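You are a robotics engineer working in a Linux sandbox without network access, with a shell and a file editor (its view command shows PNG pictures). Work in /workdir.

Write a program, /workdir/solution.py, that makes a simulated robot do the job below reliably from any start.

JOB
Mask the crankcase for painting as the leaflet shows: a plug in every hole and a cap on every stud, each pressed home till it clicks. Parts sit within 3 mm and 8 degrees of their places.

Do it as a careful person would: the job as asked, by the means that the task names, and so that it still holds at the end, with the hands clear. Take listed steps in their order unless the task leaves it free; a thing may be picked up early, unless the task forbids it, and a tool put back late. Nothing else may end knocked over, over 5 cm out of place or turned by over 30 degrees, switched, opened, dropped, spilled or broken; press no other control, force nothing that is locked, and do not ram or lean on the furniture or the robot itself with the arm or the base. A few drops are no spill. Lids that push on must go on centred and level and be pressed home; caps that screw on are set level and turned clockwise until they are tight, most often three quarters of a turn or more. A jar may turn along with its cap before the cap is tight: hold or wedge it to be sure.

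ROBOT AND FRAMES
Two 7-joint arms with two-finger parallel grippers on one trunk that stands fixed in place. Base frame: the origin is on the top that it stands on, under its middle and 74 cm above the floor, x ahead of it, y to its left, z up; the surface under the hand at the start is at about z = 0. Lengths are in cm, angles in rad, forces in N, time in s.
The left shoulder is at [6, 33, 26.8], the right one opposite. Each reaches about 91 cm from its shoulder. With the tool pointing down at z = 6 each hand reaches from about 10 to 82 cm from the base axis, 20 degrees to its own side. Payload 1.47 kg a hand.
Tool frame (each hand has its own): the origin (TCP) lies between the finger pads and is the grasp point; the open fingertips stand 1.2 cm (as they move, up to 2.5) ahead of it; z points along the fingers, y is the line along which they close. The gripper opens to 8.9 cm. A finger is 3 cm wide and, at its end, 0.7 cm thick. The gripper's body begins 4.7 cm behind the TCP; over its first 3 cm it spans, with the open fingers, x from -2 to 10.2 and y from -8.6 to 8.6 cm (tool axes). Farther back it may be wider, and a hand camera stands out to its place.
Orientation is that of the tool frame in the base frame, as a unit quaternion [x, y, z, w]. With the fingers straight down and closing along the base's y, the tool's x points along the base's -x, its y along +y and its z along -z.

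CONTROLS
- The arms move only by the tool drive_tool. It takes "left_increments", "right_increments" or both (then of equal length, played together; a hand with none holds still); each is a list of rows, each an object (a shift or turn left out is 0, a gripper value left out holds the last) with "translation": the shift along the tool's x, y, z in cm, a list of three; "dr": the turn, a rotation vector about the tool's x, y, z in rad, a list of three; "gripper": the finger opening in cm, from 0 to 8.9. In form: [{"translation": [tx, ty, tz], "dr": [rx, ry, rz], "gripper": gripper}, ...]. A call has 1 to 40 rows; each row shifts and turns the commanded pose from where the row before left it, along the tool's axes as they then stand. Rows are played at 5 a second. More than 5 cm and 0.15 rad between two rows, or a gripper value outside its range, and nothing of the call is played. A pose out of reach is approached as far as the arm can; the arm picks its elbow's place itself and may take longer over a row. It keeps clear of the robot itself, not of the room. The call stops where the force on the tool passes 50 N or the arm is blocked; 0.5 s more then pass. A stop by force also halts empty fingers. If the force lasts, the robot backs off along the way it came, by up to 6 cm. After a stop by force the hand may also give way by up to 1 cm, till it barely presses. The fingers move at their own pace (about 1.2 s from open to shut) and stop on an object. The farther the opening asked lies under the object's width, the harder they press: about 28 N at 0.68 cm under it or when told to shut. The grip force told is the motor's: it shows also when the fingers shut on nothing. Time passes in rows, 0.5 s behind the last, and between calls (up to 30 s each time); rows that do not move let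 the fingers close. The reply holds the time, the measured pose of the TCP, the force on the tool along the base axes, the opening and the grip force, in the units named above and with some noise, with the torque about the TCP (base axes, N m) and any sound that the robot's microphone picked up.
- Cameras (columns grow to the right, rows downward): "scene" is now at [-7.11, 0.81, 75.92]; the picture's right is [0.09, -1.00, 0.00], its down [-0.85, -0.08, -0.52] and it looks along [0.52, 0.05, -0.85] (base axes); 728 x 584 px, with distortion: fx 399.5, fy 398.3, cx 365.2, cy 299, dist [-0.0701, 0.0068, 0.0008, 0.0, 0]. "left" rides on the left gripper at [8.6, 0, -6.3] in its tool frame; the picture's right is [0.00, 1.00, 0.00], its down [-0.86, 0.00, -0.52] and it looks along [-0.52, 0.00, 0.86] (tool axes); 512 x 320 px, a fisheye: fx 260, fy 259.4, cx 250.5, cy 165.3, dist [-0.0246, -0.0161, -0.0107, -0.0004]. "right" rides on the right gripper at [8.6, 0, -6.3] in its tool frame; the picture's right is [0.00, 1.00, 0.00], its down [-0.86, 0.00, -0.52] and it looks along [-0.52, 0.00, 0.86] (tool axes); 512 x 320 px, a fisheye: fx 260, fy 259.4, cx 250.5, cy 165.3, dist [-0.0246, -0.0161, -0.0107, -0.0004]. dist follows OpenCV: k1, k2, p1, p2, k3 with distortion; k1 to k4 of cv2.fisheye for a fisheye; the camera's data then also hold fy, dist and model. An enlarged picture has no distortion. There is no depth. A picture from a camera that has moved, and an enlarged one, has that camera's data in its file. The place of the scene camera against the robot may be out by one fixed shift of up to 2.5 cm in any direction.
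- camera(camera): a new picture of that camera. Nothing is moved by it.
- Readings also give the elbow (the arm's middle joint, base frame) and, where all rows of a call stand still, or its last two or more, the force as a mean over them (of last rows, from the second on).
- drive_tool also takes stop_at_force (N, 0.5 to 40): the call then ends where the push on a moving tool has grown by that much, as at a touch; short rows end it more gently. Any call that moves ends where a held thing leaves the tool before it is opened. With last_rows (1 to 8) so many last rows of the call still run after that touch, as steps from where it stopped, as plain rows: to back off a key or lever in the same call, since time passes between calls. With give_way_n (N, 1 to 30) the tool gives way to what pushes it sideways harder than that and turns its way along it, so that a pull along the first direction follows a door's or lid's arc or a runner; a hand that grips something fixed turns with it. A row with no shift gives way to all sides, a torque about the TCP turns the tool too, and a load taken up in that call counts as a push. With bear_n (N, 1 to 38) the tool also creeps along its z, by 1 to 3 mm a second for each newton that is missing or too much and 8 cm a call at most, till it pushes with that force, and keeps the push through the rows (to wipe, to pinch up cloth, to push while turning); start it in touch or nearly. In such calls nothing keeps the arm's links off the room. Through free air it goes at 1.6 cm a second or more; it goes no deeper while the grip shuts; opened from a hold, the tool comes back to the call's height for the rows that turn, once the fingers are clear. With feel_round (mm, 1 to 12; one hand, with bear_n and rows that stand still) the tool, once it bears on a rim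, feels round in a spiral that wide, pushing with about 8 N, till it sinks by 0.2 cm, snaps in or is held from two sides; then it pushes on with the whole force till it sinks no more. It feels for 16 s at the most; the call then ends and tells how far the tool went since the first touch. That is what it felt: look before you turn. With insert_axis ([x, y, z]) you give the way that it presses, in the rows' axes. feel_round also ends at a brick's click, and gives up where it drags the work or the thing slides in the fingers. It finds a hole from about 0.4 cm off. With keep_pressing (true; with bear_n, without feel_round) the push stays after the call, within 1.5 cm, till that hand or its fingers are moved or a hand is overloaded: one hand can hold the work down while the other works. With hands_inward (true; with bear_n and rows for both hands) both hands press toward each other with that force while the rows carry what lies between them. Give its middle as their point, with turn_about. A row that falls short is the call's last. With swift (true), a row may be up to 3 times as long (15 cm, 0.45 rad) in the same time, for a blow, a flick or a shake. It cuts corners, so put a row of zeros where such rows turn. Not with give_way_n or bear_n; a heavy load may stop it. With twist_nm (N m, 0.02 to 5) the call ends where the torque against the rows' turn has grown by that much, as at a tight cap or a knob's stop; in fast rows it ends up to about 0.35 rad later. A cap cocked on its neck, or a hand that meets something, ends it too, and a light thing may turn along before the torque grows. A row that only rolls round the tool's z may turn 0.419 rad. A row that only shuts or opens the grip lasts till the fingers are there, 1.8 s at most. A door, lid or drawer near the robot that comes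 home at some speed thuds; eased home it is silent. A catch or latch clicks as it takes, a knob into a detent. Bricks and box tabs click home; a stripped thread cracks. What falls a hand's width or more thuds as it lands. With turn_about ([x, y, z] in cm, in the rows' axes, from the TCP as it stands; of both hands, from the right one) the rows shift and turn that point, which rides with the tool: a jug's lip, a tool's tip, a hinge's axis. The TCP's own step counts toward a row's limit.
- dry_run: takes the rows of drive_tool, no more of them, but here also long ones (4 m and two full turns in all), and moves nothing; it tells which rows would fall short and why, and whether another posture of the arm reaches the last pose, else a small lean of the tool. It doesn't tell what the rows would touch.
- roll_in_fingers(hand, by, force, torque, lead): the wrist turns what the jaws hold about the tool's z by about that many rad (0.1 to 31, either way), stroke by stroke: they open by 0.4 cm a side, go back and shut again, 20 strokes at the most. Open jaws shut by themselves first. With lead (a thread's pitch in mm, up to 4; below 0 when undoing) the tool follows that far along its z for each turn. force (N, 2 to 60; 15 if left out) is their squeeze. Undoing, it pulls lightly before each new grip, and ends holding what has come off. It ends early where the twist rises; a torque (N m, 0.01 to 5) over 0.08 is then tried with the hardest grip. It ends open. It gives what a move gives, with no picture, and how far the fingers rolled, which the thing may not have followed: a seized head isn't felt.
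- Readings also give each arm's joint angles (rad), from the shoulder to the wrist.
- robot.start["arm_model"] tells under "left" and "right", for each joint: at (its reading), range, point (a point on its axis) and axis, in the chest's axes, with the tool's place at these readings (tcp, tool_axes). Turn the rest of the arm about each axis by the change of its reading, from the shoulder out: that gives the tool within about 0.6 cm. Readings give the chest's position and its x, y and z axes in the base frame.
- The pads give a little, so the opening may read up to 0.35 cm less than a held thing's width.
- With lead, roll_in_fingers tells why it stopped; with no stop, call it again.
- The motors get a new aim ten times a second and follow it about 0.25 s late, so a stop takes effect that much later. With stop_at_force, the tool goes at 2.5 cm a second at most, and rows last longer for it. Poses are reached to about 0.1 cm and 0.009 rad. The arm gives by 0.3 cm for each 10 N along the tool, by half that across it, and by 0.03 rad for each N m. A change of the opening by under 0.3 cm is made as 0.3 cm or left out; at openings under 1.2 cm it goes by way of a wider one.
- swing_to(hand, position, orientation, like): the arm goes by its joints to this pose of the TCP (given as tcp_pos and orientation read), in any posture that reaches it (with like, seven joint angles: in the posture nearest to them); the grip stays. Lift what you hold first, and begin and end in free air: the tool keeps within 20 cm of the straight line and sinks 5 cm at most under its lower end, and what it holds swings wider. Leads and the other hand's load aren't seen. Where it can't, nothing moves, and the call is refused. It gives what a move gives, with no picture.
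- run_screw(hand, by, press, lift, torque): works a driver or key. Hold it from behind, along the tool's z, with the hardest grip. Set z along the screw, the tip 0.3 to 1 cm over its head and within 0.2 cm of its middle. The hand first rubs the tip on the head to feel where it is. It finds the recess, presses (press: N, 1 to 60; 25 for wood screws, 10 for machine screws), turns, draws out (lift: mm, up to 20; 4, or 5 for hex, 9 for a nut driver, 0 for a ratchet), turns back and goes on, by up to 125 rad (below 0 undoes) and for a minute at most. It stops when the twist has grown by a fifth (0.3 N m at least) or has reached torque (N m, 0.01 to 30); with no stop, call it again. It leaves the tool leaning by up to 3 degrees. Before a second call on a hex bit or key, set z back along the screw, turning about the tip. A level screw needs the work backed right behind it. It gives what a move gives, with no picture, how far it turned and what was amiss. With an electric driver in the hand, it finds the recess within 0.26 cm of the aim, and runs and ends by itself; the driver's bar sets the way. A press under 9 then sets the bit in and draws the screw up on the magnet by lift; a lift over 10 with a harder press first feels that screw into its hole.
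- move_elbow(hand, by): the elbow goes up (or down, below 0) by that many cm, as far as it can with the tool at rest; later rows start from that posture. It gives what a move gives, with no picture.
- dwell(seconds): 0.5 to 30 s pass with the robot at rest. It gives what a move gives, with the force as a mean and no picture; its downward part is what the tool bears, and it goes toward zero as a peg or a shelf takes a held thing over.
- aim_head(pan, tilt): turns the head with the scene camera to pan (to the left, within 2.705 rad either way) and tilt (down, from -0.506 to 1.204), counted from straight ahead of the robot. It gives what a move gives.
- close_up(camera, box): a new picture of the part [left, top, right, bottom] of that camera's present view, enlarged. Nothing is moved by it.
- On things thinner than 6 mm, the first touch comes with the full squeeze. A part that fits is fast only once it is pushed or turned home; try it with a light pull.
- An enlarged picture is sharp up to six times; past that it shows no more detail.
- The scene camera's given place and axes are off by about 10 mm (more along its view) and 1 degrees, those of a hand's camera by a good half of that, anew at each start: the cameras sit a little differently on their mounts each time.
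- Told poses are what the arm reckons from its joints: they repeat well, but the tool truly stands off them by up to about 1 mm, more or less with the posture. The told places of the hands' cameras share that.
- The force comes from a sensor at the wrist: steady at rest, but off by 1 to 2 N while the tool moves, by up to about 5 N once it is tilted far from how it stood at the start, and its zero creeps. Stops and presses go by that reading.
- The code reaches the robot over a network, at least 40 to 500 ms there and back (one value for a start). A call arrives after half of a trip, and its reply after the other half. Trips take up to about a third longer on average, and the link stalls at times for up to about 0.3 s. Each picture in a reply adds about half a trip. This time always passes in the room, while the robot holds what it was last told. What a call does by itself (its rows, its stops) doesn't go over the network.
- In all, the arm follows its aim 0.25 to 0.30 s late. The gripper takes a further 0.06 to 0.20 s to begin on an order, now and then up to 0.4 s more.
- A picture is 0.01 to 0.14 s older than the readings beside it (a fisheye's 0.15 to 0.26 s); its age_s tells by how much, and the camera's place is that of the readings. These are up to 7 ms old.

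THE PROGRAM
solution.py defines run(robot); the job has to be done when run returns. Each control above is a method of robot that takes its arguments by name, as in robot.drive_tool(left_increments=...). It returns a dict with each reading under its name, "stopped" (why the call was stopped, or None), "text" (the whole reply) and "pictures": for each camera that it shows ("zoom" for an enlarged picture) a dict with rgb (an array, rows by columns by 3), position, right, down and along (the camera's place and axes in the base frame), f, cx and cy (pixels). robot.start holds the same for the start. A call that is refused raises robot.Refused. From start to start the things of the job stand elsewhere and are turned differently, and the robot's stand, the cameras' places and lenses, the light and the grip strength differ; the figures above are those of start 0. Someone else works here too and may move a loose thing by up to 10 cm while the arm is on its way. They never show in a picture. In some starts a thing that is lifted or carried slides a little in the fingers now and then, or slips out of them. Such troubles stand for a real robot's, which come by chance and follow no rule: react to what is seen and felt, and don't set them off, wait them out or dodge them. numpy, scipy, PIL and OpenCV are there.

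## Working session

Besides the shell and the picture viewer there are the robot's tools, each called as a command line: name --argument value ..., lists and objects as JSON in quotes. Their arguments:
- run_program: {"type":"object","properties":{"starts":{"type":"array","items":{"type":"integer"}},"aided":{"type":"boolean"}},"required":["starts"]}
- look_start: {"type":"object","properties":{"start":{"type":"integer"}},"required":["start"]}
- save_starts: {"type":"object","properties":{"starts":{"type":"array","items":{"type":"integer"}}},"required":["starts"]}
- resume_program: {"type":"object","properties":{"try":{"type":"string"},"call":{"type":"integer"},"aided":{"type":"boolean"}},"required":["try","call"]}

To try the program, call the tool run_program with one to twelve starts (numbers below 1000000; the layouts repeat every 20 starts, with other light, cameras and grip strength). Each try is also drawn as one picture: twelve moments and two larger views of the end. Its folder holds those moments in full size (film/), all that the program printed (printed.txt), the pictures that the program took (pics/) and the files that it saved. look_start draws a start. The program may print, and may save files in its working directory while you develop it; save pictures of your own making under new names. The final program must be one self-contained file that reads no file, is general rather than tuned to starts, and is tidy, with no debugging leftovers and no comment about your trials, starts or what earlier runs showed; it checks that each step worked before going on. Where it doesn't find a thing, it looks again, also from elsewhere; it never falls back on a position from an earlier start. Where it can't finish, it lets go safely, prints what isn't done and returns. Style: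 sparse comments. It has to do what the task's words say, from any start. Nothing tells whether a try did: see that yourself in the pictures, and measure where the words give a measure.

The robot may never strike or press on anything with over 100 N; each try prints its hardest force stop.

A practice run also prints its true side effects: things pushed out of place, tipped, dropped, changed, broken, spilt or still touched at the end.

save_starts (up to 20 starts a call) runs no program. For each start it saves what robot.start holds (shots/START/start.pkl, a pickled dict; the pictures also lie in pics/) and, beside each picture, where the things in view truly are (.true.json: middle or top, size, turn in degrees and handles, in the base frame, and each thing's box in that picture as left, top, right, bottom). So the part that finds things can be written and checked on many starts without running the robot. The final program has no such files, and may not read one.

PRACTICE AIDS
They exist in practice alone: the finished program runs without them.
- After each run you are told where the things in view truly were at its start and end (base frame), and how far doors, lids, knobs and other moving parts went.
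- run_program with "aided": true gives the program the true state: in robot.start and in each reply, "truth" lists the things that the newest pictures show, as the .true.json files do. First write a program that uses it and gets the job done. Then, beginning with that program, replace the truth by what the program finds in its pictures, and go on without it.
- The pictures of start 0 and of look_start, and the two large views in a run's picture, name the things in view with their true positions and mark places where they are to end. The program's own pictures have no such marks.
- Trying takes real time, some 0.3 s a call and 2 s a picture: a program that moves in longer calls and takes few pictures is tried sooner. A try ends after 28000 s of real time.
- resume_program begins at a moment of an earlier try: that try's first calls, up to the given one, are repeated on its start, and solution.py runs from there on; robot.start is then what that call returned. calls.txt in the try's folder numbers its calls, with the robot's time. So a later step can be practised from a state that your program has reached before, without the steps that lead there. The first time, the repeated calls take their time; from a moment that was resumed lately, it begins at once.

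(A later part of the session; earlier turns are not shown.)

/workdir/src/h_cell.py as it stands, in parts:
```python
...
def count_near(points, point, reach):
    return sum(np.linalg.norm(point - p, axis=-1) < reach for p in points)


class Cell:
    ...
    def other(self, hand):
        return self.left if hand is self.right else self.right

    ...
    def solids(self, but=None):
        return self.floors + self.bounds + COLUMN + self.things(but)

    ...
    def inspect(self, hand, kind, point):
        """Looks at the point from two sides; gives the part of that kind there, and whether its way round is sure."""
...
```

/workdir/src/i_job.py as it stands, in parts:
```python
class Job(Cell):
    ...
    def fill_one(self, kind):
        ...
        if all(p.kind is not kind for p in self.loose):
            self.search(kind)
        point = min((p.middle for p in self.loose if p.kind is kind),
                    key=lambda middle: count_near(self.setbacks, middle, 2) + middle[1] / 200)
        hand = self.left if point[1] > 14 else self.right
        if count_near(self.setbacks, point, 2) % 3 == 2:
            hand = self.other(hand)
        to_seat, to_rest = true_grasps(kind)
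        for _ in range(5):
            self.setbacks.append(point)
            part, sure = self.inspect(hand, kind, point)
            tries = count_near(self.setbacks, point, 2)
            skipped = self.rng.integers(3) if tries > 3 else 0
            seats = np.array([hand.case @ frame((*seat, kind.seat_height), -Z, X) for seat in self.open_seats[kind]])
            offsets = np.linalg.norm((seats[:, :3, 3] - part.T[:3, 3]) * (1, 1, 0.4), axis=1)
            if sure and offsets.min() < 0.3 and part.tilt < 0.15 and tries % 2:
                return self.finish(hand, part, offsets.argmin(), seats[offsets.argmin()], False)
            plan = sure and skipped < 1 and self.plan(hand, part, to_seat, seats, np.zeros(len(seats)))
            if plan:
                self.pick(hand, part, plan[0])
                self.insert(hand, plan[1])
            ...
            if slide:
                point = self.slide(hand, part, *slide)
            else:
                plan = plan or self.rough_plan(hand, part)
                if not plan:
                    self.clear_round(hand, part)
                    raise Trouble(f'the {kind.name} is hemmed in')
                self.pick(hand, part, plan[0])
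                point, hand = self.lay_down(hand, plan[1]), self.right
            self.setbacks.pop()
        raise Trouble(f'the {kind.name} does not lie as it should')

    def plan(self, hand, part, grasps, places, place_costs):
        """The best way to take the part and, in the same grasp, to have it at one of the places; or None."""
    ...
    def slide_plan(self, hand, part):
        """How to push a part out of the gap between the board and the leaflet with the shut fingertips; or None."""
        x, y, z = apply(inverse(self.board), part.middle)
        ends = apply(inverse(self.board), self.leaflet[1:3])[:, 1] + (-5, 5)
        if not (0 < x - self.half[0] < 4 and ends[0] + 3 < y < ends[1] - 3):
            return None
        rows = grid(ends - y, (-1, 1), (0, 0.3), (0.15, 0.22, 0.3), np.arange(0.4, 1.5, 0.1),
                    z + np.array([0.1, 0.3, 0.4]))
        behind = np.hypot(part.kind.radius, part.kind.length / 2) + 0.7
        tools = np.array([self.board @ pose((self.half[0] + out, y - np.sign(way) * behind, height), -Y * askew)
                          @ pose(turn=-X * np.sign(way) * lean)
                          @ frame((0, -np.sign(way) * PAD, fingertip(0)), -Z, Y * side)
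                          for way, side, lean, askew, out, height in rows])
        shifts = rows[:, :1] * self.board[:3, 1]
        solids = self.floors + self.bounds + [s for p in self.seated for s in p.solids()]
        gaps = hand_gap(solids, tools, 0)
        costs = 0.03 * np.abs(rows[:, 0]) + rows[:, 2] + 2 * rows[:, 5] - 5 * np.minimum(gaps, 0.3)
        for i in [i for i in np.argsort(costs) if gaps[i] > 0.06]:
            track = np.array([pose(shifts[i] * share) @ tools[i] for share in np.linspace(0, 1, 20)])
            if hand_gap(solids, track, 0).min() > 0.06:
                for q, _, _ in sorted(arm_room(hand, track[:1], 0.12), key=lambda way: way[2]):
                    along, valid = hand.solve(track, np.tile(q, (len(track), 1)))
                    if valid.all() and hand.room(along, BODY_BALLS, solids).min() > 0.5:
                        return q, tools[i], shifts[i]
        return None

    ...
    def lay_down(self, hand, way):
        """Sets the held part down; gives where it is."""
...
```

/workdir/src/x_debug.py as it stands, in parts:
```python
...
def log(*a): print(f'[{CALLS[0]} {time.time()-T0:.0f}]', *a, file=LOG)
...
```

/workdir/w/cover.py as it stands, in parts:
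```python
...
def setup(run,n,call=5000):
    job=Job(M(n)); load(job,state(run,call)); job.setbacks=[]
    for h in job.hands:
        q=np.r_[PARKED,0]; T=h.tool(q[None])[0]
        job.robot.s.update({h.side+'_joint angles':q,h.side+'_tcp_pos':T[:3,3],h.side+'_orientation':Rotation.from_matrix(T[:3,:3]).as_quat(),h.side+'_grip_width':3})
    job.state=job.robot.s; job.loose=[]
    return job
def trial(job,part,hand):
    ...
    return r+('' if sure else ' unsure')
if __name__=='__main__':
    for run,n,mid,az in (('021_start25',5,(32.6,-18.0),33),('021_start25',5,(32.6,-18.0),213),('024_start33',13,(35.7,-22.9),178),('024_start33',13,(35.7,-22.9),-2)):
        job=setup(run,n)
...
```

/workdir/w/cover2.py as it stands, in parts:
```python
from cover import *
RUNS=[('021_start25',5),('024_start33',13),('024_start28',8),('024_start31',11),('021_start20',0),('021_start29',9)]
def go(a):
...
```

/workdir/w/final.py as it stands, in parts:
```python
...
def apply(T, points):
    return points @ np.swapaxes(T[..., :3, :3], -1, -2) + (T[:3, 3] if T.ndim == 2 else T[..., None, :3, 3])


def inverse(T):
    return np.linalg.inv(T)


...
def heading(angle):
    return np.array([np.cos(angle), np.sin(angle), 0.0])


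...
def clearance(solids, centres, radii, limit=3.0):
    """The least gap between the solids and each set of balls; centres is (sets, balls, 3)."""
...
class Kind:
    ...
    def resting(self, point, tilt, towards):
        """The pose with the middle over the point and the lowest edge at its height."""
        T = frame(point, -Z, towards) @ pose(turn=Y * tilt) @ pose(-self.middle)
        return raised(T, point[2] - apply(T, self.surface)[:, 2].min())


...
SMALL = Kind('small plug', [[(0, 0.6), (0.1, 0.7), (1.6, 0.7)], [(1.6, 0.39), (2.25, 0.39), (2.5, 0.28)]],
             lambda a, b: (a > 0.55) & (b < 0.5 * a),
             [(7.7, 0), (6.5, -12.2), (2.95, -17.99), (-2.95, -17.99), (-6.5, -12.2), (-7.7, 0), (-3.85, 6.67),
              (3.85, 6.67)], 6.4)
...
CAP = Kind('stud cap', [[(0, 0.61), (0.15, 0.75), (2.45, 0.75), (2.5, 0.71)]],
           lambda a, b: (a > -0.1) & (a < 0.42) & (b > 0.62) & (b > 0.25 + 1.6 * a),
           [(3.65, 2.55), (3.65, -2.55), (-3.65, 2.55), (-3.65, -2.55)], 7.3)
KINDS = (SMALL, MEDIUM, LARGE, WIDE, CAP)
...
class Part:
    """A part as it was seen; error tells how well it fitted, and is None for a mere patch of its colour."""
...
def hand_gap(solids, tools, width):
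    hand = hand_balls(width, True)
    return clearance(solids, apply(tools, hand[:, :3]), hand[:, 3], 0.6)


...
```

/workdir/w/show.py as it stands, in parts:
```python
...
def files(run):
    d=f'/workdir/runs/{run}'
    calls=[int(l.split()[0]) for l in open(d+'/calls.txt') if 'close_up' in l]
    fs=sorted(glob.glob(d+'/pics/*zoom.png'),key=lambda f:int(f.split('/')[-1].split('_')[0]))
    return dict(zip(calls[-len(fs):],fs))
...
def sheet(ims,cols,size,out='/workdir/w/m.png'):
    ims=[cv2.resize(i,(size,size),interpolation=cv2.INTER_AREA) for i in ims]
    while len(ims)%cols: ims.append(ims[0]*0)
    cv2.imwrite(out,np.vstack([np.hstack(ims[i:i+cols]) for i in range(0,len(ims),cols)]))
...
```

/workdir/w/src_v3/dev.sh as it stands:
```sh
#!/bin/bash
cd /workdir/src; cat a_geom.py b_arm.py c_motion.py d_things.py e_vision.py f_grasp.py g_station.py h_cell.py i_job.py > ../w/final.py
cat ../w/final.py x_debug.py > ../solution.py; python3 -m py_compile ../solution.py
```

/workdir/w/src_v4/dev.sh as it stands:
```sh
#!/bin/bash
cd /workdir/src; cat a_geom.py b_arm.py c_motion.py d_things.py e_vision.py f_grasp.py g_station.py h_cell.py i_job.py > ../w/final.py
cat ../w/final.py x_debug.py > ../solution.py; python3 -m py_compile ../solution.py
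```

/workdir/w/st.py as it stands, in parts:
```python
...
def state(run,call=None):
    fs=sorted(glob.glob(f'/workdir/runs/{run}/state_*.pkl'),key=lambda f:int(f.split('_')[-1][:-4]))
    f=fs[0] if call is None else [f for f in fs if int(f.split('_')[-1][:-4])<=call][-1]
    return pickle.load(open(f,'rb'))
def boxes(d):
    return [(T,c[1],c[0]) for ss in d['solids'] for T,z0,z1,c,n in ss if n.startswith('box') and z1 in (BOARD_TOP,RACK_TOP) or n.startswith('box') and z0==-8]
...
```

```bash
cd /workdir/w; python3 - <<'EOF'
from st import *
F=files('026_start60'); cs=[k for k in F if 456<k<506]; print(cs)
d=state('026_start60',470); print(d['board'],d['half'],d['leaflet']); print(boxes(d))
EOF
python3 show.py 026_start60 3 520 -1 460 465 469 484 488 505; grep -B8 "MOUTH.*ratio 0\.\(84\|78\|77\)" ../runs/026*/log.txt | grep -E "MOUTH" ; sed -n 300,335p ../runs/026_start60/log.txt | cut -c1-220
```

```text
[458, 459, 460, 465, 469, 484, 488, 501, 505]
[[ 1.    0.    0.   36.3 ]
 [ 0.    1.    0.    2.95]
 [ 0.    0.    1.    0.  ]
 [ 0.    0.    0.    1.  ]] [16.28 36.  ] [[ 55.23 -19.45   1.65]
 [ 69.78 -19.45  26.85]
 [ 69.78  22.85  26.85]
 [ 55.23  22.85   1.65]]
[(array([[ 1.  ,  0.  ,  0.  , 36.3 ],
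       [ 0.  ,  1.  ,  0.  ,  2.95],
       [ 0.  ,  0.  ,  1.  ,  0.  ],
       [ 0.  ,  0.  ,  0.  ,  1.  ]]), (np.float64(-16.275000000000038), np.float64(-36.000000000001364), 0), (np.float64(16.275000000000038), np.float64(36.000000000001364), 1.2)), (array([[-1.  , -0.  ,  0.  , 39.  ],
       [ 0.  , -1.  ,  0.  , 25.39],
       [ 0.  ,  0.  ,  1.  ,  0.  ],
       [ 0.  ,  0.  ,  0.  ,  1.  ]]), (-8.25, -4.35, 0), (8.25, 4.35, 2.2)), (array([[ 0.5 ,  0.  , -0.87, 54.28],
       [ 0.  ,  1.  ,  0.  ,  2.95],
       [ 0.87,  0.  ,  0.5 ,  0.  ],
       [ 0.  ,  0.  ,  0.  ,  1.  ]]), (0.55, np.float64(-22.70000000000157), -8), (31, np.float64(20.19999999999803), 0))]
../runs/026_start59/log.txt:[901 707] MOUTH end_on -0.71 ratio 0.84 flipped False
../runs/026_start63/log.txt:[778 544] MOUTH end_on -0.71 ratio 0.77 flipped True
../runs/026_start65/log.txt:[900 674] MOUTH end_on 0.71 ratio 0.78 flipped False
[415 324]   drive l 2 {'stop_at_force': 9} [43.94 36.52  6.17] F [1.6 0.2 0.1] w 1.32 27.6  
[416 325]   drive l 2 {} [43.95 36.53  8.6 ] F [1.6 0.5 0.2] w 1.32 27.9  
[416 325] insert level [30.34 10.65  6.87]
[420 329]   travel l [30.29 10.57 11.47] 0.0s
[421 330]   drive l 3 {'stop_at_force': 6} [30.29 10.68  8.2 ] F [-0.2  1.3  0.1] w 1.35 27.7  
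[422 332]   drive l 15 {'stop_at_force': 6} [30.39 10.73  7.18] F [0.2 2.1 0.9] w 1.35 28.0 stopped in row 13 (left hand): the force on the tool changed by as much as  
[423 332]   drive l 1 {} [30.4  10.71  7.17] F [0.  3.1 4.9] w 1.35 28.1  
[424 333]   drive l 1 {} [30.42 10.72  7.14] F [-2.8  4.2 13.2] w 1.35 28.0  
[425 334]   drive l 1 {} [30.42 10.73  7.11] F [-2.9  2.6 17.4] w 1.35 28.1  
[426 335]   drive l 1 {} [30.41 10.75  7.03] F [-5.   3.6 21.1] w 1.35 28.0  ['heard: snap']
[427 335]   drive l 1 {} [30.39 10.75  7.04] F [1.6 3.7 0.5] w 1.35 27.7  
[428 336]   drive l 2 {} [30.31 10.67  7.06] F [-0.2  1.4  0.1] w 2.57 0.2  
[429 336]   drive l 2 {} [30.3  10.66  9.04] F [0.  1.6 0. ] w 2.57 0.1  
[430 337]   drive l 2 {} [30.32 10.68 11.51] F [-0.1  1.4  0. ] w 2.57 0.0  
[432 338]   travel l [19.56 35.1  48.72] 0.0s
[435 340] FOLLOW 0.002 -0.007 0.002 
[435 340] survey 0.3s st(42.5,-26.2) st(32.6,-32.2) st(48.9,4.8) st(50.3,-7.5) wi(39.7,-34.7) sm(49.8,38.6) la(31.6,-21.1) la(35.5,-14.3) me(33.6,38.7) me(41.6,32.8)
[435 340] ==== fill small plug clock 695.4
[437 341]   travel l [46.74 30.63 12.36] 0.0s
[440 343]   travel l [43.16 34.61 10.72] 0.0s
[442 344] inspect left [49.82 38.58  2.1 ] 0.6s small plug [49.87 38.56  1.9 ] tilt 90 az -74 e 0.015 True
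[442 345] plan  0.2s 
      cost 6.03 ang -53 G [-0.22  0.    2.04] w 1.4/1.9 tool [48.77 41.02  3.34] z [ 0.36 -0.53 -0.77] q [-0.68  0.15  0.25  2.44  1.07  0.76  0.45] 
      cost 1.04 ang -53 G [-0.22  0.    2.04] w 1.4/2.6 tool [44.36 -2.23  7.82] z [-0.2  -0.77 -0.61] q [ 0.22  0.31  0.25  2.17  1.19  0.91 -2.28]
[443 345]   drive l 2 {} [43.17 34.6  10.72] F [ 0.2  0.2 -0.3] w 1.89 0.1  
[445 346]   travel l [48.27 40.9   7.74] 0.0s
[447 347]   single fit small plug [49.91 38.5   1.9 ] tilt 90 az -74 e 0.007 moved [ 0.05 -0.06  0.  ]
[448 347]   drive l 2 {'stop_at_force': 8} [48.31 40.83  5.35] F [-0.4  0.8 -0.9] w 1.89 0.1  
[449 348]   drive l 7 {'stop_at_force': 5} [48.84 40.96  3.39] F [-0.5  0.6 -0.7] w 1.89 0.0  
[450 349]   drive l 2 {} [48.83 40.96  3.39] F [-0.4  0.6 -0.7] w 1.35 28.2  
[451 350]   drive l 2 {'stop_at_force': 9} [48.35 40.84  5.3 ] F [-0.3  0.5 -0.8] w 1.35 28.0  
[452 350]   drive l 2 {} [48.31 40.75  7.76] F [-0.4  0.7 -0.9] w 1.35 28.0  
[452 350] insert level [44.38 -2.19  7.81]
[453 351]    swing_to stopped (left hand): the held thing left the tool; the commanded pose is now the measured one ['stopped (left hand): the held thing left the tool; the commanded pose is now the measured one']
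[453 351] travel TROUBLE stopped (left hand): the held thing left the tool; the commanded pose is now the measured one
[453 351] insert TROUBLE stopped (left hand): the held thing left the tool; the commanded pose is now the measured one
```

View /workdir/w/m.png

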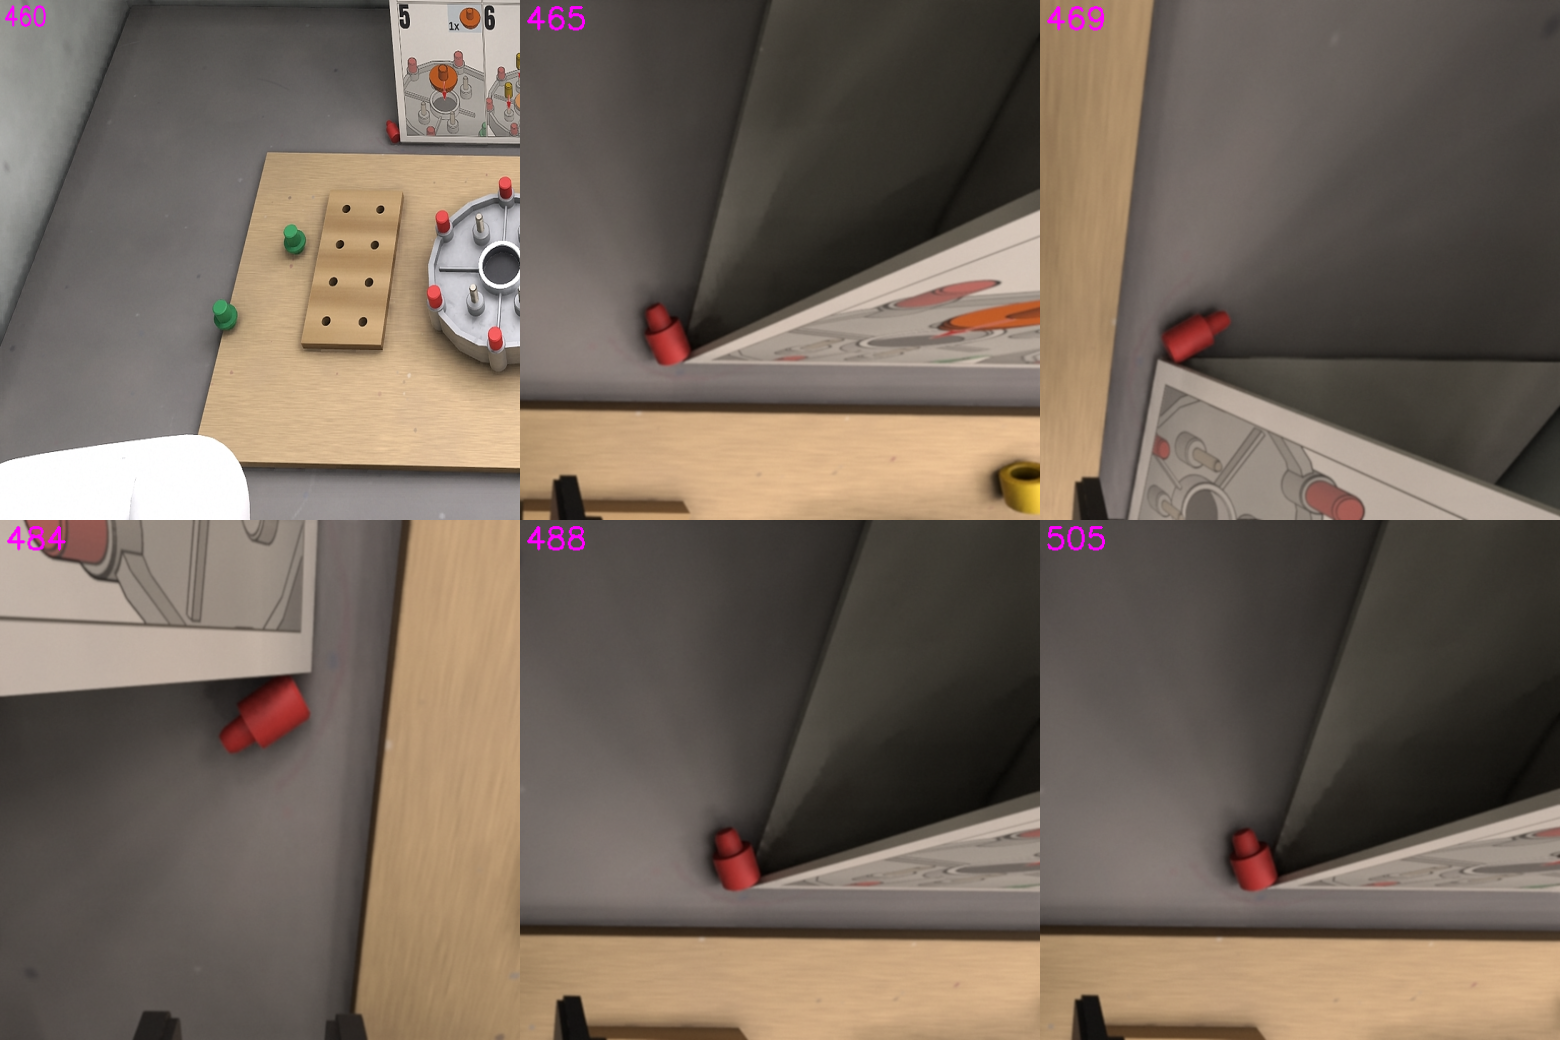

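```bash
cd /workdir/src; cat > ../w/ed2.py <<'EOF'
def sub(f, a, b):
    s = open(f).read()
    assert s.count(a) == 1, (f, a, s.count(a))
    open(f, 'w').write(s.replace(a, b))
sub('i_job.py', """        for _ in range(5):
            self.setbacks.append(point)
            part, sure = self.inspect(hand, kind, point)
            tries = count_near(self.setbacks, point, 2)
""", """        for moves in range(5):
            self.setbacks.append(point)
            part, sure = self.inspect(hand, kind, point)
            self.setbacks[-1] = part.middle
            tries = count_near(self.setbacks, part.middle, 2)
""")
sub('i_job.py', """                point, hand = self.lay_down(hand, plan[1]), self.right
            self.setbacks.pop()
""", """                point, hand = self.lay_down(hand, plan[1]), self.right
                if not moves:
                    self.setbacks.pop()
""")
sub('i_job.py', """            if hand_gap(solids, track, 0).min() > 0.06:
""", """            if hand_gap(solids, track, 0).min() > 0.06 and hand_gap(part.solids(), track, 0).min() < -0.15:
""")
EOF
python3 ../w/ed2.py; ./dev.sh; cd ../w
cat > cover3.py <<'EOF'
from cover import *
RUNS=[('026_start60',0),('024_start33',13),('024_start28',8),('024_start31',11),('021_start25',5),('021_start29',9)]
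def go(a):
    seed,count=a; rng=np.random.default_rng(seed); run,n=RUNS[seed%len(RUNS)]; job=setup(run,n); out=[]
    allseated=job.seated; L=apply(inverse(job.board),job.leaflet)
    for k in range(count):
        kind=KINDS[rng.choice([0,0,0,1,2,3,4,4])]
        job.seated=[p for p in allseated if KINDS.index(p.kind)<=KINDS.index(kind)]
        zone=rng.choice(['gap','side','side','edge'])
        for _ in range(3000):
            if zone=='gap': l=(job.half[0]+rng.uniform(0,3),rng.uniform(L[1,1]-2,L[2,1]+2))
            elif zone=='side': l=(job.half[0]+rng.uniform(0,9),L[1,1]-rng.uniform(0,3) if rng.random()<.5 else L[2,1]+rng.uniform(0,3))
            else:
                l=rng.uniform(-1,1,2)*(job.half+2)
                if (np.abs(l)<job.half).all() or l[0]<-8: continue
            p=apply(job.board,np.r_[l,0])
            tilt=kind.lying if kind in (SMALL,CAP) else rng.choice([0,kind.lying])
            T=kind.resting(p,tilt,heading(rng.uniform(0,7))); part=Part(kind,T,0.01); job.loose=[]
            if clearance(job.solids(),apply(T,kind.surface)[None],np.zeros(len(kind.surface)))[0]>-(0.02 if zone=='edge' else 0.25): break
        else: continue
        if k==0 and run=='026_start60': kind=SMALL; p=np.array([55.95,23.93,0]); l=apply(inverse(job.board),p)[:2]; T=kind.resting(p,kind.lying,heading(np.radians(33))); zone='real'
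        hand=job.left if p[1]>14 else job.right; res=[]
        for h in (hand,job.other(hand)):
            res.append(trial(job,Part(kind,T.copy(),0.01),h))
            if 'NONE' not in res[-1] and 'INSPECT' not in res[-1]: break
        out.append((str(zone),kind.name,run,Part(kind,T).middle,round(np.degrees(Part(kind,T).tilt)),round(np.degrees(np.arctan2(T[1,2],T[0,2]))),np.array([l[0]-job.half[0],max(L[1,1]-l[1],l[1]-L[2,1])]),res,T))
    return out
if __name__=='__main__':
    R=sum(Pool(2).map(go,[(s,int(sys.argv[2])) for s in range(int(sys.argv[1]),int(sys.argv[1])+6)],1),[])
    pickle.dump(R,open(f'cover3_{sys.argv[1]}.pkl','wb'))
    import collections
    for k,v in sorted(collections.Counter((r[0],' / '.join(r[7])) for r in R).items()): print(k,v)
    for r in R:
        if len(r[7])>1 or 'unsure' in r[7][0] or r[0]=='real': print(*r[:8])
EOF
export OMP_NUM_THREADS=1 OPENBLAS_NUM_THREADS=1; time timeout 570 python3 cover3.py 0 40
```

```text
('edge', 'rest') 44
('edge', 'rest unsure') 1
('edge', 'rough') 5
('edge', 'seat') 10
('edge', 'slide') 2
('gap', 'rest') 13
('gap', 'rough') 1
('gap', 'seat') 10
('gap', 'slide') 25
('gap', 'slide unsure') 2
('real', 'NONE / NONE') 1
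('side', 'NONE / INSPECT out of reach') 7
('side', 'NONE / NONE') 18
('side', 'rest') 17
('side', 'rest unsure') 1
('side', 'rough') 38
('side', 'rough unsure') 1
('side', 'seat') 25
('side', 'slide') 17
('side', 'slide unsure') 2
real small plug 026_start60 [55.95 23.93  0.7 ] 90 33 [3.37 1.08] ['NONE', 'NONE']
edge stud cap 026_start60 [ 54.16 -21.14   0.75] 90 26 [1.59 1.7 ] ['rest unsure']
side small plug 026_start60 [60.25 25.13  0.7 ] 90 139 [7.68 2.28] ['NONE', 'INSPECT out of reach']
side small plug 026_start60 [59.05 25.4   0.7 ] 90 29 [6.47 2.54] ['NONE', 'NONE']
side small plug 026_start60 [ 58.66 -20.51   0.7 ] 90 29 [6.08 1.06] ['NONE', 'NONE']
side stud cap 026_start60 [ 53.83 -20.24   0.75] 90 20 [1.26 0.79] ['rest unsure']
side stud cap 026_start60 [61.19 25.52  0.75] 90 -79 [8.61 2.66] ['NONE', 'INSPECT out of reach']
gap stud cap 024_start33 [54.03 13.96  0.75] 90 26 [1.46 1.11] ['slide unsure']
side small plug 024_start33 [ 58.95 -30.84   0.7 ] 90 105 [6.37 1.54] ['NONE', 'INSPECT out of reach']
side small plug 024_start33 [ 59.72 -31.52   0.7 ] 90 148 [7.14 2.22] ['NONE', 'INSPECT out of reach']
side stud cap 024_start33 [60.4  15.22  0.75] 90 105 [7.83 2.37] ['NONE', 'NONE']
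side stud cap 024_start28 [ 58.6  -35.07   0.75] 90 28 [6.02 1.9 ] ['NONE', 'INSPECT out of reach']
side stud cap 024_start28 [54.39 11.17  0.75] 90 -19 [1.82 2.04] ['rough unsure']
side stud cap 024_start28 [58.1  10.62  0.75] 90 -82 [5.52 1.49] ['NONE', 'NONE']
side small plug 024_start28 [61.34 11.43  0.7 ] 90 163 [8.76 2.3 ] ['NONE', 'NONE']
side stud cap 024_start28 [54.69 10.43  0.75] 90 6 [2.11 1.3 ] ['slide unsure']
side stud cap 024_start28 [55.58 10.35  0.75] 90 13 [3.01 1.22] ['NONE', 'NONE']
side small plug 024_start31 [ 53.   -23.94   0.7 ] 90 167 [5.52 2.51] ['NONE', 'NONE']
side small plug 024_start31 [ 55.72 -23.5    0.7 ] 90 53 [8.25 2.06] ['NONE', 'NONE']
side stud cap 024_start31 [ 55.97 -23.9    0.75] 90 75 [8.49 2.47] ['NONE', 'NONE']
side small plug 024_start31 [55.76 23.04  0.7 ] 90 65 [8.29 2.33] ['NONE', 'NONE']
side small plug 021_start25 [54.39 20.88  0.7 ] 90 137 [6.77 1.65] ['NONE', 'NONE']
side small plug 021_start25 [ 53.35 -25.09   0.7 ] 90 -26 [5.73 2.02] ['NONE', 'NONE']
side small plug 021_start25 [ 54.6  -25.57   0.7 ] 90 -14 [6.97 2.5 ] ['NONE', 'NONE']
side stud cap 021_start25 [49.46 20.51  0.75] 90 150 [1.84 1.28] ['slide unsure']
side stud cap 021_start25 [56.45 21.47  0.75] 90 8 [8.82 2.24] ['NONE', 'NONE']
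side stud cap 021_start25 [ 53.28 -25.58   0.75] 90 28 [5.66 2.51] ['NONE', 'NONE']
side small plug 021_start25 [ 54.53 -24.94   0.7 ] 90 -8 [6.9  1.87] ['NONE', 'NONE']
side small plug 021_start29 [55.09 12.86  0.7 ] 90 7 [7.47 2.16] ['NONE', 'NONE']
side small plug 021_start29 [ 55.82 -33.81   0.7 ] 90 -45 [8.19 2.35] ['NONE', 'INSPECT out of reach']
gap stud cap 021_start29 [49.01 -8.39  0.75] 90 -44 [  1.38 -19.08] ['slide unsure']
side medium plug 021_start29 [ 56.19 -33.89   1.09] 107 -175 [8.57 2.43] ['NONE', 'INSPECT out of reach']
side small plug 021_start29 [55.38 13.35  0.7 ] 90 24 [7.76 2.66] ['NONE', 'NONE']
real	2m37.471s
user	5m8.026s
sys	0m3.206s
```

```bash
cd /workdir/w; sed -n '/^\[3[4-7][0-9] /p' ../runs/026_start45/log.txt | cut -c1-200 | tail -32; echo ......; awk '/^\[5[5-9][0-9] |^\[6[0-4][0-9] /{f=1} /^\[650 /{f=0} f' ../runs/026_start45/log.txt | cut -c1-215 | head -110
```

```text
[340 248]   travel r [ 19.72 -35.01  48.74] 0.0s
[343 250] FOLLOW -0.004 0.006 -0.003 
[343 250] survey 0.4s st(28.2,-36.0) st(45.2,-28.8) wi(42.8,-34.6) st(43.1,-18.0) st(32.5,-17.8) sm(28.2,30.7) sm(36.4,33.5) sm(31.7,32.2) sm(44.1,22.6) la(28.5,-22.5) la(35.8,-24.3) me(42.0,33.4) me(
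[343 250] ==== fill small plug clock 474.0
[345 251]   travel l [41.45 20.25 11.96] 0.0s
[349 254]   travel l [44.06 22.29 10.21] 0.0s
[351 257] inspect left [44.07 22.64  2.1 ] 1.2s small plug [44.16 22.5   1.9 ] tilt 90 az -77 e 0.014 True 
[351 257] plan  0.0s none
[351 259] plan  1.1s 
[352 260]   drive l 2 {} [44.06 22.29 10.21] F [ 0.1 -0.1 -0.5] w 3.72 0.1  
[354 261]   travel l [44.83 22.77  8.41] 0.1s
[356 262]   single fit small plug [44.12 22.47  1.9 ] tilt 90 az -77 e 0.007 moved [-0.04 -0.03  0.  ]
[357 262]   drive l 2 {'stop_at_force': 8} [44.79 22.68  5.88] F [ 0.3  0.2 -0.2] w 3.72 0.1  
[358 263]   drive l 7 {'stop_at_force': 5} [44.8  22.63  3.92] F [-0.2  0.1 -0.7] w 3.72 0.1  
[359 263]   drive l 2 {} [44.8  22.63  3.92] F [-0.3  0.1 -0.6] w 2.4 28.0  
[360 264]   drive l 2 {'stop_at_force': 9} [44.73 22.68  5.97] F [ 0.2 -0.3 -0.7] w 2.4 28.4  
[361 265]   drive l 2 {} [44.76 22.65  8.42] F [ 0.2 -0.2 -0.5] w 2.4 28.1  
[365 268]   travel l [ 20.85 -28.45   8.4 ] 0.4s
[366 270]   drive l 3 {'stop_at_force': 4} [ 20.79 -28.48   4.92] F [-0.3 -0.2 -0.4] w 2.4 28.1  
[367 271]   drive l 12 {'stop_at_force': 3} [ 20.77 -28.58   3.92] F [-0.1 -0.3  0. ] w 2.4 28.5 stopped in row 12 (left hand): the force on the tool changed by as much as  
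[368 272]   drive l 1 {} [ 20.77 -28.58   3.92] F [-0.1 -0.3 -0.2] w 2.4 27.7  
[369 273]   drive l 2 {} [ 20.76 -28.58   3.91] F [-0.2  0.1  0. ] w 3.72 0.2  
[370 273]   drive l 2 {} [ 20.77 -28.57   5.92] F [-0.5  0.1 -1. ] w 3.72 0.1  
[371 273]   drive l 2 {} [ 20.83 -28.56   8.4 ] F [-0.1 -0.3 -0.3] w 3.72 0.1  
[375 275]   travel l [19.76 35.06 48.7 ] 0.0s
[375 275] inspect TROUBLE out of reach
[375 275] fill_one TROUBLE out of reach
[378 278] FOLLOW 0.006 -0.001 -0.000 
[378 278] survey 0.4s st(28.2,-36.0) st(45.2,-28.8) wi(42.8,-34.6) st(43.1,-18.0) st(32.5,-17.8) sm(20.0,-28.3) sm(28.2,30.7) sm(36.4,33.5) sm(31.7,32.2) la(28.6,-22.5) la(35.8,-24.3) me(42.0,33.4) me
[378 278] ==== fill small plug clock 525.7
......
[552 394]   travel l [19.74 35.01 48.71] 0.0s
[555 396] FOLLOW 0.001 -0.003 0.001 
[555 396] survey 0.3s st(28.2,-36.0) st(45.3,-28.8) wi(42.8,-34.6) st(43.1,-18.0) st(32.5,-17.8) sm(20.0,-28.3) la(28.6,-22.5) la(35.8,-24.3) me(42.0,33.4) me(46.2,27.5)
[555 396] ==== fill small plug clock 784.9
[557 398]   travel r [ 27.86 -25.16  12.33] 0.0s
[560 399]   travel r [ 27.86 -25.15  12.31] 0.0s
[562 401] inspect right [ 19.99 -28.29   2.1 ] 0.7s small plug [ 20.12 -28.57   1.88] tilt 67 az -93 e 0.015 True
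[562 401] plan  0.3s 
      cost 2.66 ang 22 G [-1.19  0.    1.56] w 1.4/2.6 tool [ 20.21 -27.19   4.33] z [-0.04 -0.69 -0.72] q [ 0.3  -0.36  0.7   2.87 -0.2   1.21  2.64] 
      cost 0.39 ang 22 G [-1.19  0.    1.56] w 1.4/2.6 tool [40.17 -9.76  7.39] z [-0.27  0.27 -0.92] q [0.18 0.08 0.25 2.3  0.43 0.96 0.93]
[563 401]   drive r 2 {} [ 27.86 -25.15  12.31] F [0.2 0.2 0.2] w 2.57 0.1  
[565 402]   travel r [ 20.23 -27.18   8.84] 0.0s
[567 403]   single fit small plug [ 20.14 -28.65   1.88] tilt 67 az -90 e 0.014 moved [ 0.02 -0.08  0.  ]
[568 403]   drive r 2 {'stop_at_force': 8} [ 20.16 -27.24   6.31] F [0.1 0.  0.1] w 2.57 0.0  
[569 404]   drive r 7 {'stop_at_force': 5} [ 20.14 -27.29   4.4 ] F [0.  0.1 0.1] w 2.57 0.1  
[570 405]   drive r 2 {} [ 20.13 -27.29   4.39] F [0.  0.1 0.1] w 1.33 27.8  
[571 405]   drive r 2 {'stop_at_force': 9} [ 20.14 -27.26   6.29] F [ 0.   0.  -0.2] w 1.33 28.0  
[572 406]   drive r 2 {} [ 20.12 -27.29   8.84] F [0.2 0.1 0. ] w 1.33 27.6  
[572 406] insert level [40.21 -9.8   7.4 ]
[575 408]   travel r [40.2  -9.82 11.91] 0.1s
[576 409]   drive r 3 {'stop_at_force': 6} [40.17 -9.82  8.67] F [0.  0.  0.1] w 1.36 27.9  
[577 410]   drive r 16 {'stop_at_force': 6} [40.22 -9.77  8.22] F [-0.2  0.6  1.3] w 1.36 28.1 stopped in row 11 (right hand): the force on the tool changed by as much as 
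[578 411]   drive r 1 {} [40.24 -9.76  8.19] F [-2.2  0.   7.3] w 1.36 27.3  
[579 412]   drive r 1 {} [40.24 -9.74  8.17] F [-2.4  1.  10.9] w 1.36 28.1  
[580 412]   drive r 1 {} [40.22 -9.77  8.2 ] F [-0.4  2.1  1.7] w 1.36 28.3  
[581 425]   drive r 4 {'bear_n': 10, 'feel_round': 4} [39.7  -9.71  7.45] F [0.2 1.3 0.8] w 1.36 27.4 stopped in row 4 (right hand): it sank and bears again, or is held from two ['the right tool went since the first
[582 426]   drive r 1 {} [39.71 -9.72  7.43] F [-1.3  0.1  4.8] w 1.36 27.5  
[583 426]   drive r 1 {} [39.72 -9.71  7.41] F [-2.2 -1.2 11.4] w 1.36 28.3  
[584 427]   drive r 1 {} [39.75 -9.7   7.4 ] F [-4.1 -2.3 16.5] w 1.36 27.8  
[585 427]   drive r 1 {} [39.75 -9.71  7.41] F [-3.5 -1.8 21.9] w 1.36 28.2  
[586 428]   drive r 1 {} [39.76 -9.72  7.39] F [-5.  -2.6 26.3] w 1.36 28.1  
[587 429]   drive r 1 {} [39.72 -9.74  7.43] F [ 0.1 -0.1  0.8] w 1.36 28.0  
[588 429]   drive r 2 {} [39.73 -9.74  7.43] F [ 0.   0.  -0.1] w 2.57 0.0  
[589 429]   drive r 2 {} [39.7  -9.77  9.4 ] F [ 0.1  0.2 -0.1] w 2.57 0.0  
[590 430]   drive r 2 {} [39.73 -9.73 11.93] F [ 0.2  0.1 -0.1] w 2.57 0.0  
[590 430] PRESS small plug [38.97 -8.56  5.15] tilt 0 az 126 e 0
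[591 430]   drive r 2 {} [39.72 -9.73 11.93] F [0.2 0.  0. ] w 0.0 22.4  
[592 430]   travel r [38.91 -8.51 12.87] 0.0s
[593 431]   drive r 1 {} [38.94 -8.54 12.86] F [ 0.3  0.  -0.1] w 0.0 22.6  
[594 432]   drive r 17 {'stop_at_force': 5} [39.05 -8.52  9.31] F [0.3 0.  1.2] w 0.0 22.1 stopped in row 14 (right hand): the force on the tool changed by as much as 
[595 433]   drive r 1 {} [39.02 -8.53  9.29] F [0.1 0.1 5.4] w 0.0 21.9  
[596 433]   drive r 1 {} [39.13 -8.45  9.26] F [ 0.5 -0.5  9.1] w 0.0 21.7  
[597 434]   drive r 1 {} [39.22 -8.42  9.27] F [ 0.  -0.1 12.5] w 0.0 21.9  
[598 435]   drive r 1 {} [39.34 -8.38  9.26] F [-0.4 -1.2 17.6] w 0.0 21.3  
[599 435]   drive r 1 {} [39.46 -8.31  9.26] F [-0.1 -1.4 20.8] w 0.0 22.9  
[600 436]   drive r 1 {} [39.54 -8.3   9.23] F [-0.4 -2.1 24.6] w 0.0 22.8  
[601 436]   drive r 1 {} [39.6  -8.32  9.23] F [-0.5 -2.5 29.4] w 0.0 22.6  
[602 437]   drive r 4 {} [38.87 -8.6  12.83] F [0.2 0.2 0. ] w 0.0 23.0  
[602 437] PRESSED False
[602 437] insert TROUBLE the small plug does not click home
[602 437] fill_one TROUBLE the small plug does not click home
[603 437]   drive r 2 {} [38.88 -8.6  12.83] F [ 0.2  0.2 -0.1] w 2.99 0.1  
[605 438]   travel r [ 19.68 -35.    48.75] 0.0s
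[608 440] FOLLOW 0.101 -0.391 -0.198 
[608 441] survey 0.4s st(28.2,-36.0) st(45.3,-28.8) wi(42.8,-34.6) st(43.1,-18.0) st(32.5,-17.8) la(28.6,-22.5) la(35.8,-24.3) me(42.0,33.4) me(46.2,27.4) sm(38.9,-8.8)
[608 441] ==== fill small plug clock 863.0
[610 442]   travel r [31.09 -5.44 15.43] 0.0s
[613 444]   travel r [39.1  -9.04 13.36] 0.0s
[615 445] inspect right [38.94 -8.81  5.3 ] 0.7s small plug [38.67 -8.84  5.42] tilt 21 az -40 e 0.01 True
[615 446] plan  0.6s 
      cost 0.52 ang 7 G [-0.1   0.    1.21] w 1.4/2.6 tool [38.19 -8.43  7.79] z [ 0.18 -0.15 -0.97] q [ 0.5  -0.07  0.25  2.46 -0.32  0.75  1.67] 
      cost 0.27 ang 7 G [-0.1   0.    1.21] w 1.4/2.6 tool [38.89 -9.33  7.59] z [-0.03  0.13 -0.99] q [ 0.33 -0.08  0.25  2.47  0.22  0.71  1.74]
[616 446]   drive r 2 {} [39.11 -9.04 13.36] F [0.1 0.1 0.1] w 2.6 0.0  
[617 447]   travel r [38.16 -8.44 12.28] 0.0s
[619 447]   single fit small plug [38.67 -8.84  5.42] tilt 21 az -40 e 0.006 moved [-0.    0.01  0.  ]
[620 448]   drive r 2 {'stop_at_force': 8} [38.17 -8.45  9.83] F [0.  0.2 0.1] w 2.6 0.0  
[621 449]   drive r 7 {'stop_at_force': 5} [38.19 -8.47  7.79] F [0.1 0.1 0.1] w 2.6 0.1  
[622 449]   drive r 2 {} [38.2  -8.47  7.79] F [ 0.2 -0.1  0.2] w 1.39 27.9  
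[623 450]   drive r 2 {'stop_at_force': 9} [38.16 -8.47  9.81] F [ 0.1  0.1 -0.1] w 1.39 28.2  
[624 451]   drive r 2 {} [38.2  -8.47 12.3 ] F [ 0.   0.  -0.1] w 1.39 28.0  
[624 451] insert level [38.9  -9.36  7.57]
[625 452]   travel r [38.84 -9.3  12.09] 0.0s
[626 453]   drive r 3 {'stop_at_force': 6} [38.81 -9.34  8.92] F [-0.2  0.   0. ] w 1.39 27.5  
[627 454]   drive r 15 {'stop_at_force': 6} [38.91 -9.32  7.77] F [0.2 0.1 0.8] w 1.39 27.4 stopped in row 13 (right hand): the force on the tool changed by as much as 
[628 455]   drive r 1 {} [38.97 -9.28  7.74] F [-0.5 -1.2  6.2] w 1.39 28.1  
[629 456]   drive r 1 {} [38.98 -9.26  7.72] F [-2.6 -2.4 10.9] w 1.36 27.6  
[630 456]   drive r 1 {} [38.98 -9.27  7.72] F [-2.7 -2.1 14.3] w 1.36 28.1  
[631 457]   drive r 1 {} [38.98 -9.27  7.7 ] F [-3.9 -1.9 19.7] w 1.36 28.1  
[632 457]   drive r 1 {} [38.94 -9.3   7.6 ] F [-4.2 -2.  21.6] w 1.36 27.7  ['heard: snap']
[633 458]   drive r 1 {} [38.94 -9.3   7.61] F [ 2.7  0.2 -0.4] w 1.36 27.6  
[634 458]   drive r 2 {} [38.9  -9.3   7.57] F [0.  0.1 0.2] w 2.57 0.0  
[635 459]   drive r 2 {} [38.88 -9.33  9.62] F [0.1 0.2 0.2] w 2.57 0.1  
[636 459]   drive r 2 {} [38.9  -9.28 12.12] F [0.1 0.2 0. ] w 2.57 0.0  
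[638 460]   travel r [ 19.68 -35.04  48.77] 0.0s
[641 462] FOLLOW 0.006 0.009 0.004 
[641 462] survey 0.4s st(28.2,-36.0) st(45.2,-28.8) wi(42.8,-34.6) st(43.1,-18.0) st(32.5,-17.8) la(28.6,-22.5) la(35.8,-24.3) me(42.0,33.4) me(46.2,27.5)
[641 462] ==== fill medium plug clock 903.1
[643 464]   travel l [42.64 27.59 12.01] 0.0s
[647 466]   travel l [39.45 23.58 10.74] 0.0s
[649 468] inspect left [46.24 27.45  2.1 ] 1.0s medium plug [45.79 27.24  2.6 ] tilt 0 az 0 e 0.015 True 
      medium plug [41.59 33.14  2.6 ] tilt 0 az 0 e 0.014
[649 469] plan  0.8s 
      cost 0.40 ang 0 G [0.   0.   1.21] w 1.5/2.7 tool [45.79 27.24  5.21] z [ 0.  0. -1.] q [-0.11 -0.01  0.25  2.47  0.    0.68  1.71] 
      cost 0.21 ang 0 G [0.   0.   1.21] w 1.5/2.7 tool [28.63 -5.25  7.91] z [ 0.  0. -1.] q [ 0.79  0.06  0.25  2.29 -0.02  0.79  1.56]
```

```bash
cd /workdir/w; grep -H "MOUTH.*ratio 0\.\(7[2-9]\|8.\|9[0-5]\)" ../runs/02[146]*/log.txt | sed 's/.*runs.//' ; python3 - <<'EOF'
from show import *
import re
ims=[]
for f in sorted(glob.glob('../runs/02[146]*/log.txt')):
    run=f.split('/')[2]
    for l in open(f):
        m=re.match(r'\[(\d+) \d+\] MOUTH end_on (\S+) ratio (\S+)',l)
        if m and 0.715<float(m[3])<0.965:
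            F=files(run); c=[k for k in F if k<=int(m[1])][-1]; im=cv2.imread(F[c]); im=cv2.resize(im,(260,260)); cv2.putText(im,f'{run[-2:]} {m[3]}',(5,28),0,0.8,(255,0,255),2); ims.append(im)
sheet(ims,6,260)
EOF
awk '/^\[6[3-9][0-9] /{f=1} /^\[700 /{f=0} f' ../runs/026_start58/log.txt | cut -c1-200 | grep -v travel | sed -n '1,60p'
```

```text
021_start22/log.txt:[860 628] MOUTH end_on -0.67 ratio 0.86 flipped False
021_start24/log.txt:[842 636] MOUTH end_on 0.53 ratio 0.75 flipped False
021_start35/log.txt:[722 499] MOUTH end_on -0.51 ratio 0.92 flipped False
024_start28/log.txt:[708 504] MOUTH end_on -0.69 ratio 0.76 flipped True
024_start28/log.txt:[805 572] MOUTH end_on -0.59 ratio 0.88 flipped False
024_start55/log.txt:[929 702] MOUTH end_on -0.54 ratio 0.86 flipped False
026_start45/log.txt:[973 700] MOUTH end_on 0.74 ratio 0.73 flipped False
026_start56/log.txt:[681 466] MOUTH end_on -0.71 ratio 0.72 flipped True
026_start59/log.txt:[901 707] MOUTH end_on -0.71 ratio 0.84 flipped False
026_start61/log.txt:[827 570] MOUTH end_on -0.71 ratio 0.73 flipped True
026_start61/log.txt:[979 686] MOUTH end_on -0.67 ratio 0.95 flipped False
026_start63/log.txt:[778 544] MOUTH end_on -0.71 ratio 0.77 flipped True
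026_start65/log.txt:[900 674] MOUTH end_on 0.71 ratio 0.78 flipped False
[634 433] FOLLOW 0.010 -0.007 0.001 
[634 433] survey 0.4s st(46.6,-11.9) st(35.5,-41.9) st(43.4,-39.4) wi(29.9,-28.1) la(30.8,-37.2) la(36.2,-18.9) st(43.4,-10.6)
[634 433] ==== fill large plug clock 870.7
[643 439] inspect right [ 30.78 -37.2    2.1 ] 1.0s large plug [ 30.79 -36.99   2.6 ] tilt 0 az 0 e 0.012 True 
      stud cap [ 35.7  -41.96   0.75] tilt 90 az 147 e 0.01
[643 440] plan  0.5s 
      cost 1.56 ang 7 G [0.8  0.   1.21] w 1.5/2.7 tool [ 30.15 -36.99   5.31] z [-0.13  0.   -0.99] q [ 0.08 -0.49 -0.25  2.87 -0.17  0.88 -0.02] 
      cost 0.25 ang 7 G [0.8  0.   1.21] w 1.5/2.7 tool [ 29.65 -10.58   8.01] z [-0.11 -0.06 -0.99] q [ 0.99 -0.24 -0.25  2.58 -0.04  0.92  0.26]
[644 440]   drive r 2 {} [ 38.64 -40.35  12.24] F [-0.5 -0.1  0.3] w 2.68 0.0  
[648 442]   single fit large plug [ 30.68 -37.02   2.6 ] tilt 0 az 0 e 0.008 moved [-0.11 -0.02  0.  ]
[649 443]   drive r 2 {'stop_at_force': 8} [ 30.03 -37.04   7.27] F [-0.5 -0.3  0.4] w 2.68 0.1  
[650 443]   drive r 7 {'stop_at_force': 5} [ 29.99 -37.03   5.35] F [-0.5 -0.1  0.1] w 2.68 0.1  
[651 444]   drive r 2 {} [ 29.99 -37.02   5.34] F [-0.6 -0.1  0.1] w 1.4 27.4  
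[652 445]   drive r 2 {'stop_at_force': 9} [ 29.99 -37.03   7.26] F [-0.6  0.  -0.3] w 1.4 27.4  
[653 445]   drive r 2 {} [ 29.98 -37.01   9.84] F [-0.8 -0.4  0.4] w 1.4 28.0  
[653 445] insert level [ 29.61 -10.6    8.04]
[656 449]   drive r 3 {'stop_at_force': 6} [ 29.67 -10.62   9.37] F [-0.3  0.1  0. ] w 1.48 28.1  
[657 450]   drive r 15 {'stop_at_force': 6} [ 29.65 -10.57   8.66] F [-0.6 -0.7  1.3] w 1.48 27.6 stopped in row 11 (right hand): the force on the tool changed by as much as 
[658 451]   drive r 1 {} [ 29.68 -10.6    8.64] F [-1.3 -0.1  4.3] w 1.48 27.9  
[659 451]   drive r 1 {} [ 29.68 -10.58   8.61] F [-2.9 -2.  11.7] w 1.48 27.6  
[660 452]   drive r 1 {} [ 29.66 -10.61   8.64] F [-0.4 -0.5  1.2] w 1.48 28.0  
[661 457]   drive r 4 {'bear_n': 10, 'feel_round': 4} [ 29.71 -10.97   8.61] F [ 0.4 -4.9  2.6] w 1.48 27.3 stopped in row 4 (right hand): it sank and bears again, or is held from two ['the right tool
[662 458]   drive r 3 {} [ 29.61 -10.5   12.56] F [-0.6 -0.1 -0.5] w 1.48 27.7  
[662 458] insert TROUBLE the large plug does not find its seat
[662 458] fill_one TROUBLE the large plug does not find its seat
[665 461]   drive r 3 {'stop_at_force': 4} [ 30.03 -36.99   6.31] F [-0.5 -0.3  0.3] w 1.48 27.6  
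[666 462]   drive r 12 {'stop_at_force': 3} [ 30.08 -36.99   5.84] F [-0.9  0.1  0.7] w 1.48 28.0 stopped in row 7 (right hand): the force on the tool changed by as much as  
[667 463]   drive r 1 {} [ 30.09 -36.99   5.84] F [-0.7  0.1  0.4] w 1.48 27.6  
[668 463]   drive r 2 {} [ 30.01 -36.98   5.81] F [-0.3 -0.2  0.2] w 2.68 0.1  
[669 464]   drive r 2 {} [ 30.05 -37.01   7.83] F [-0.5 -0.5  0.1] w 2.68 0.1  
[670 464]   drive r 2 {} [ 30.04 -37.02  10.26] F [-0.5 -0.4 -0.2] w 2.68 0.0  
[675 467] FOLLOW -0.012 -0.364 0.091 
[675 467] survey 0.4s st(46.6,-11.9) st(43.4,-39.4) st(35.5,-41.9) wi(29.9,-28.0) la(30.7,-37.2) la(36.2,-18.9) st(43.5,-10.7)
[675 467] ==== fill large plug clock 936.9
[682 472] inspect right [ 36.23 -18.91   2.1 ] 0.9s large plug [ 36.17 -18.86   2.6 ] tilt 0 az 0 e 0.027 True
[682 474] plan  0.9s 
      cost 0.79 ang 0 G [0.   0.   1.21] w 1.5/2.7 tool [ 36.17 -18.86   5.21] z [ 0.  0. -1.] q [ 0.2  -0.23  0.25  2.7   0.09  0.67 -1.46] 
      cost 0.22 ang 0 G [0.   0.   1.21] w 1.5/2.7 tool [34.68 -5.42  7.91] z [ 0.  0. -1.] q [ 0.52 -0.08  0.25  2.46  0.03  0.77 -1.62]
[683 474]   drive r 2 {} [ 34.41 -26.46  10.56] F [-0.1 -0.2  0. ] w 2.68 0.1  
[686 476]   single fit large plug [ 36.19 -18.91   2.6 ] tilt 0 az 0 e 0.024 moved [ 0.02 -0.06  0.  ]
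[687 476]   drive r 2 {'stop_at_force': 8} [ 36.18 -18.95   7.16] F [-0.5 -0.4  0.4] w 2.68 0.1  
[688 477]   drive r 8 {'stop_at_force': 5} [ 36.16 -18.89   5.18] F [-0.4 -0.5  0.3] w 2.68 0.2  
[689 478]   drive r 2 {} [ 36.17 -18.89   5.19] F [-0.2 -0.5  0.6] w 1.43 27.7  
[690 479]   drive r 2 {'stop_at_force': 9} [ 36.16 -18.95   7.15] F [-0.6 -0.5 -0.3] w 1.43 27.8  
[691 479]   drive r 2 {} [ 36.15 -18.96   9.68] F [-0.5 -0.6  0. ] w 1.43 28.0  
[691 479] insert level [34.67 -5.39  7.89]
[695 482]   drive r 3 {'stop_at_force': 6} [34.7  -5.45  9.17] F [-0.7 -0.3  0.1] w 1.48 27.5  
[696 484]   drive r 15 {'stop_at_force': 6} [34.77 -5.43  7.99] F [ 0.4 -0.7  1.2] w 1.48 28.0 stopped in row 15 (right hand): the force on the tool changed by as much as 
[697 485]   drive r 1 {} [34.77 -5.42  7.98] F [ 0.8 -1.7  4.3] w 1.48 28.0  
[698 485]   drive r 1 {} [34.82 -5.39  7.97] F [-2.9 -2.1 11.1] w 1.48 27.6  
[699 486]   drive r 1 {} [34.82 -5.37  7.98] F [-3.5 -3.9 15.6] w 1.48 27.4  
```

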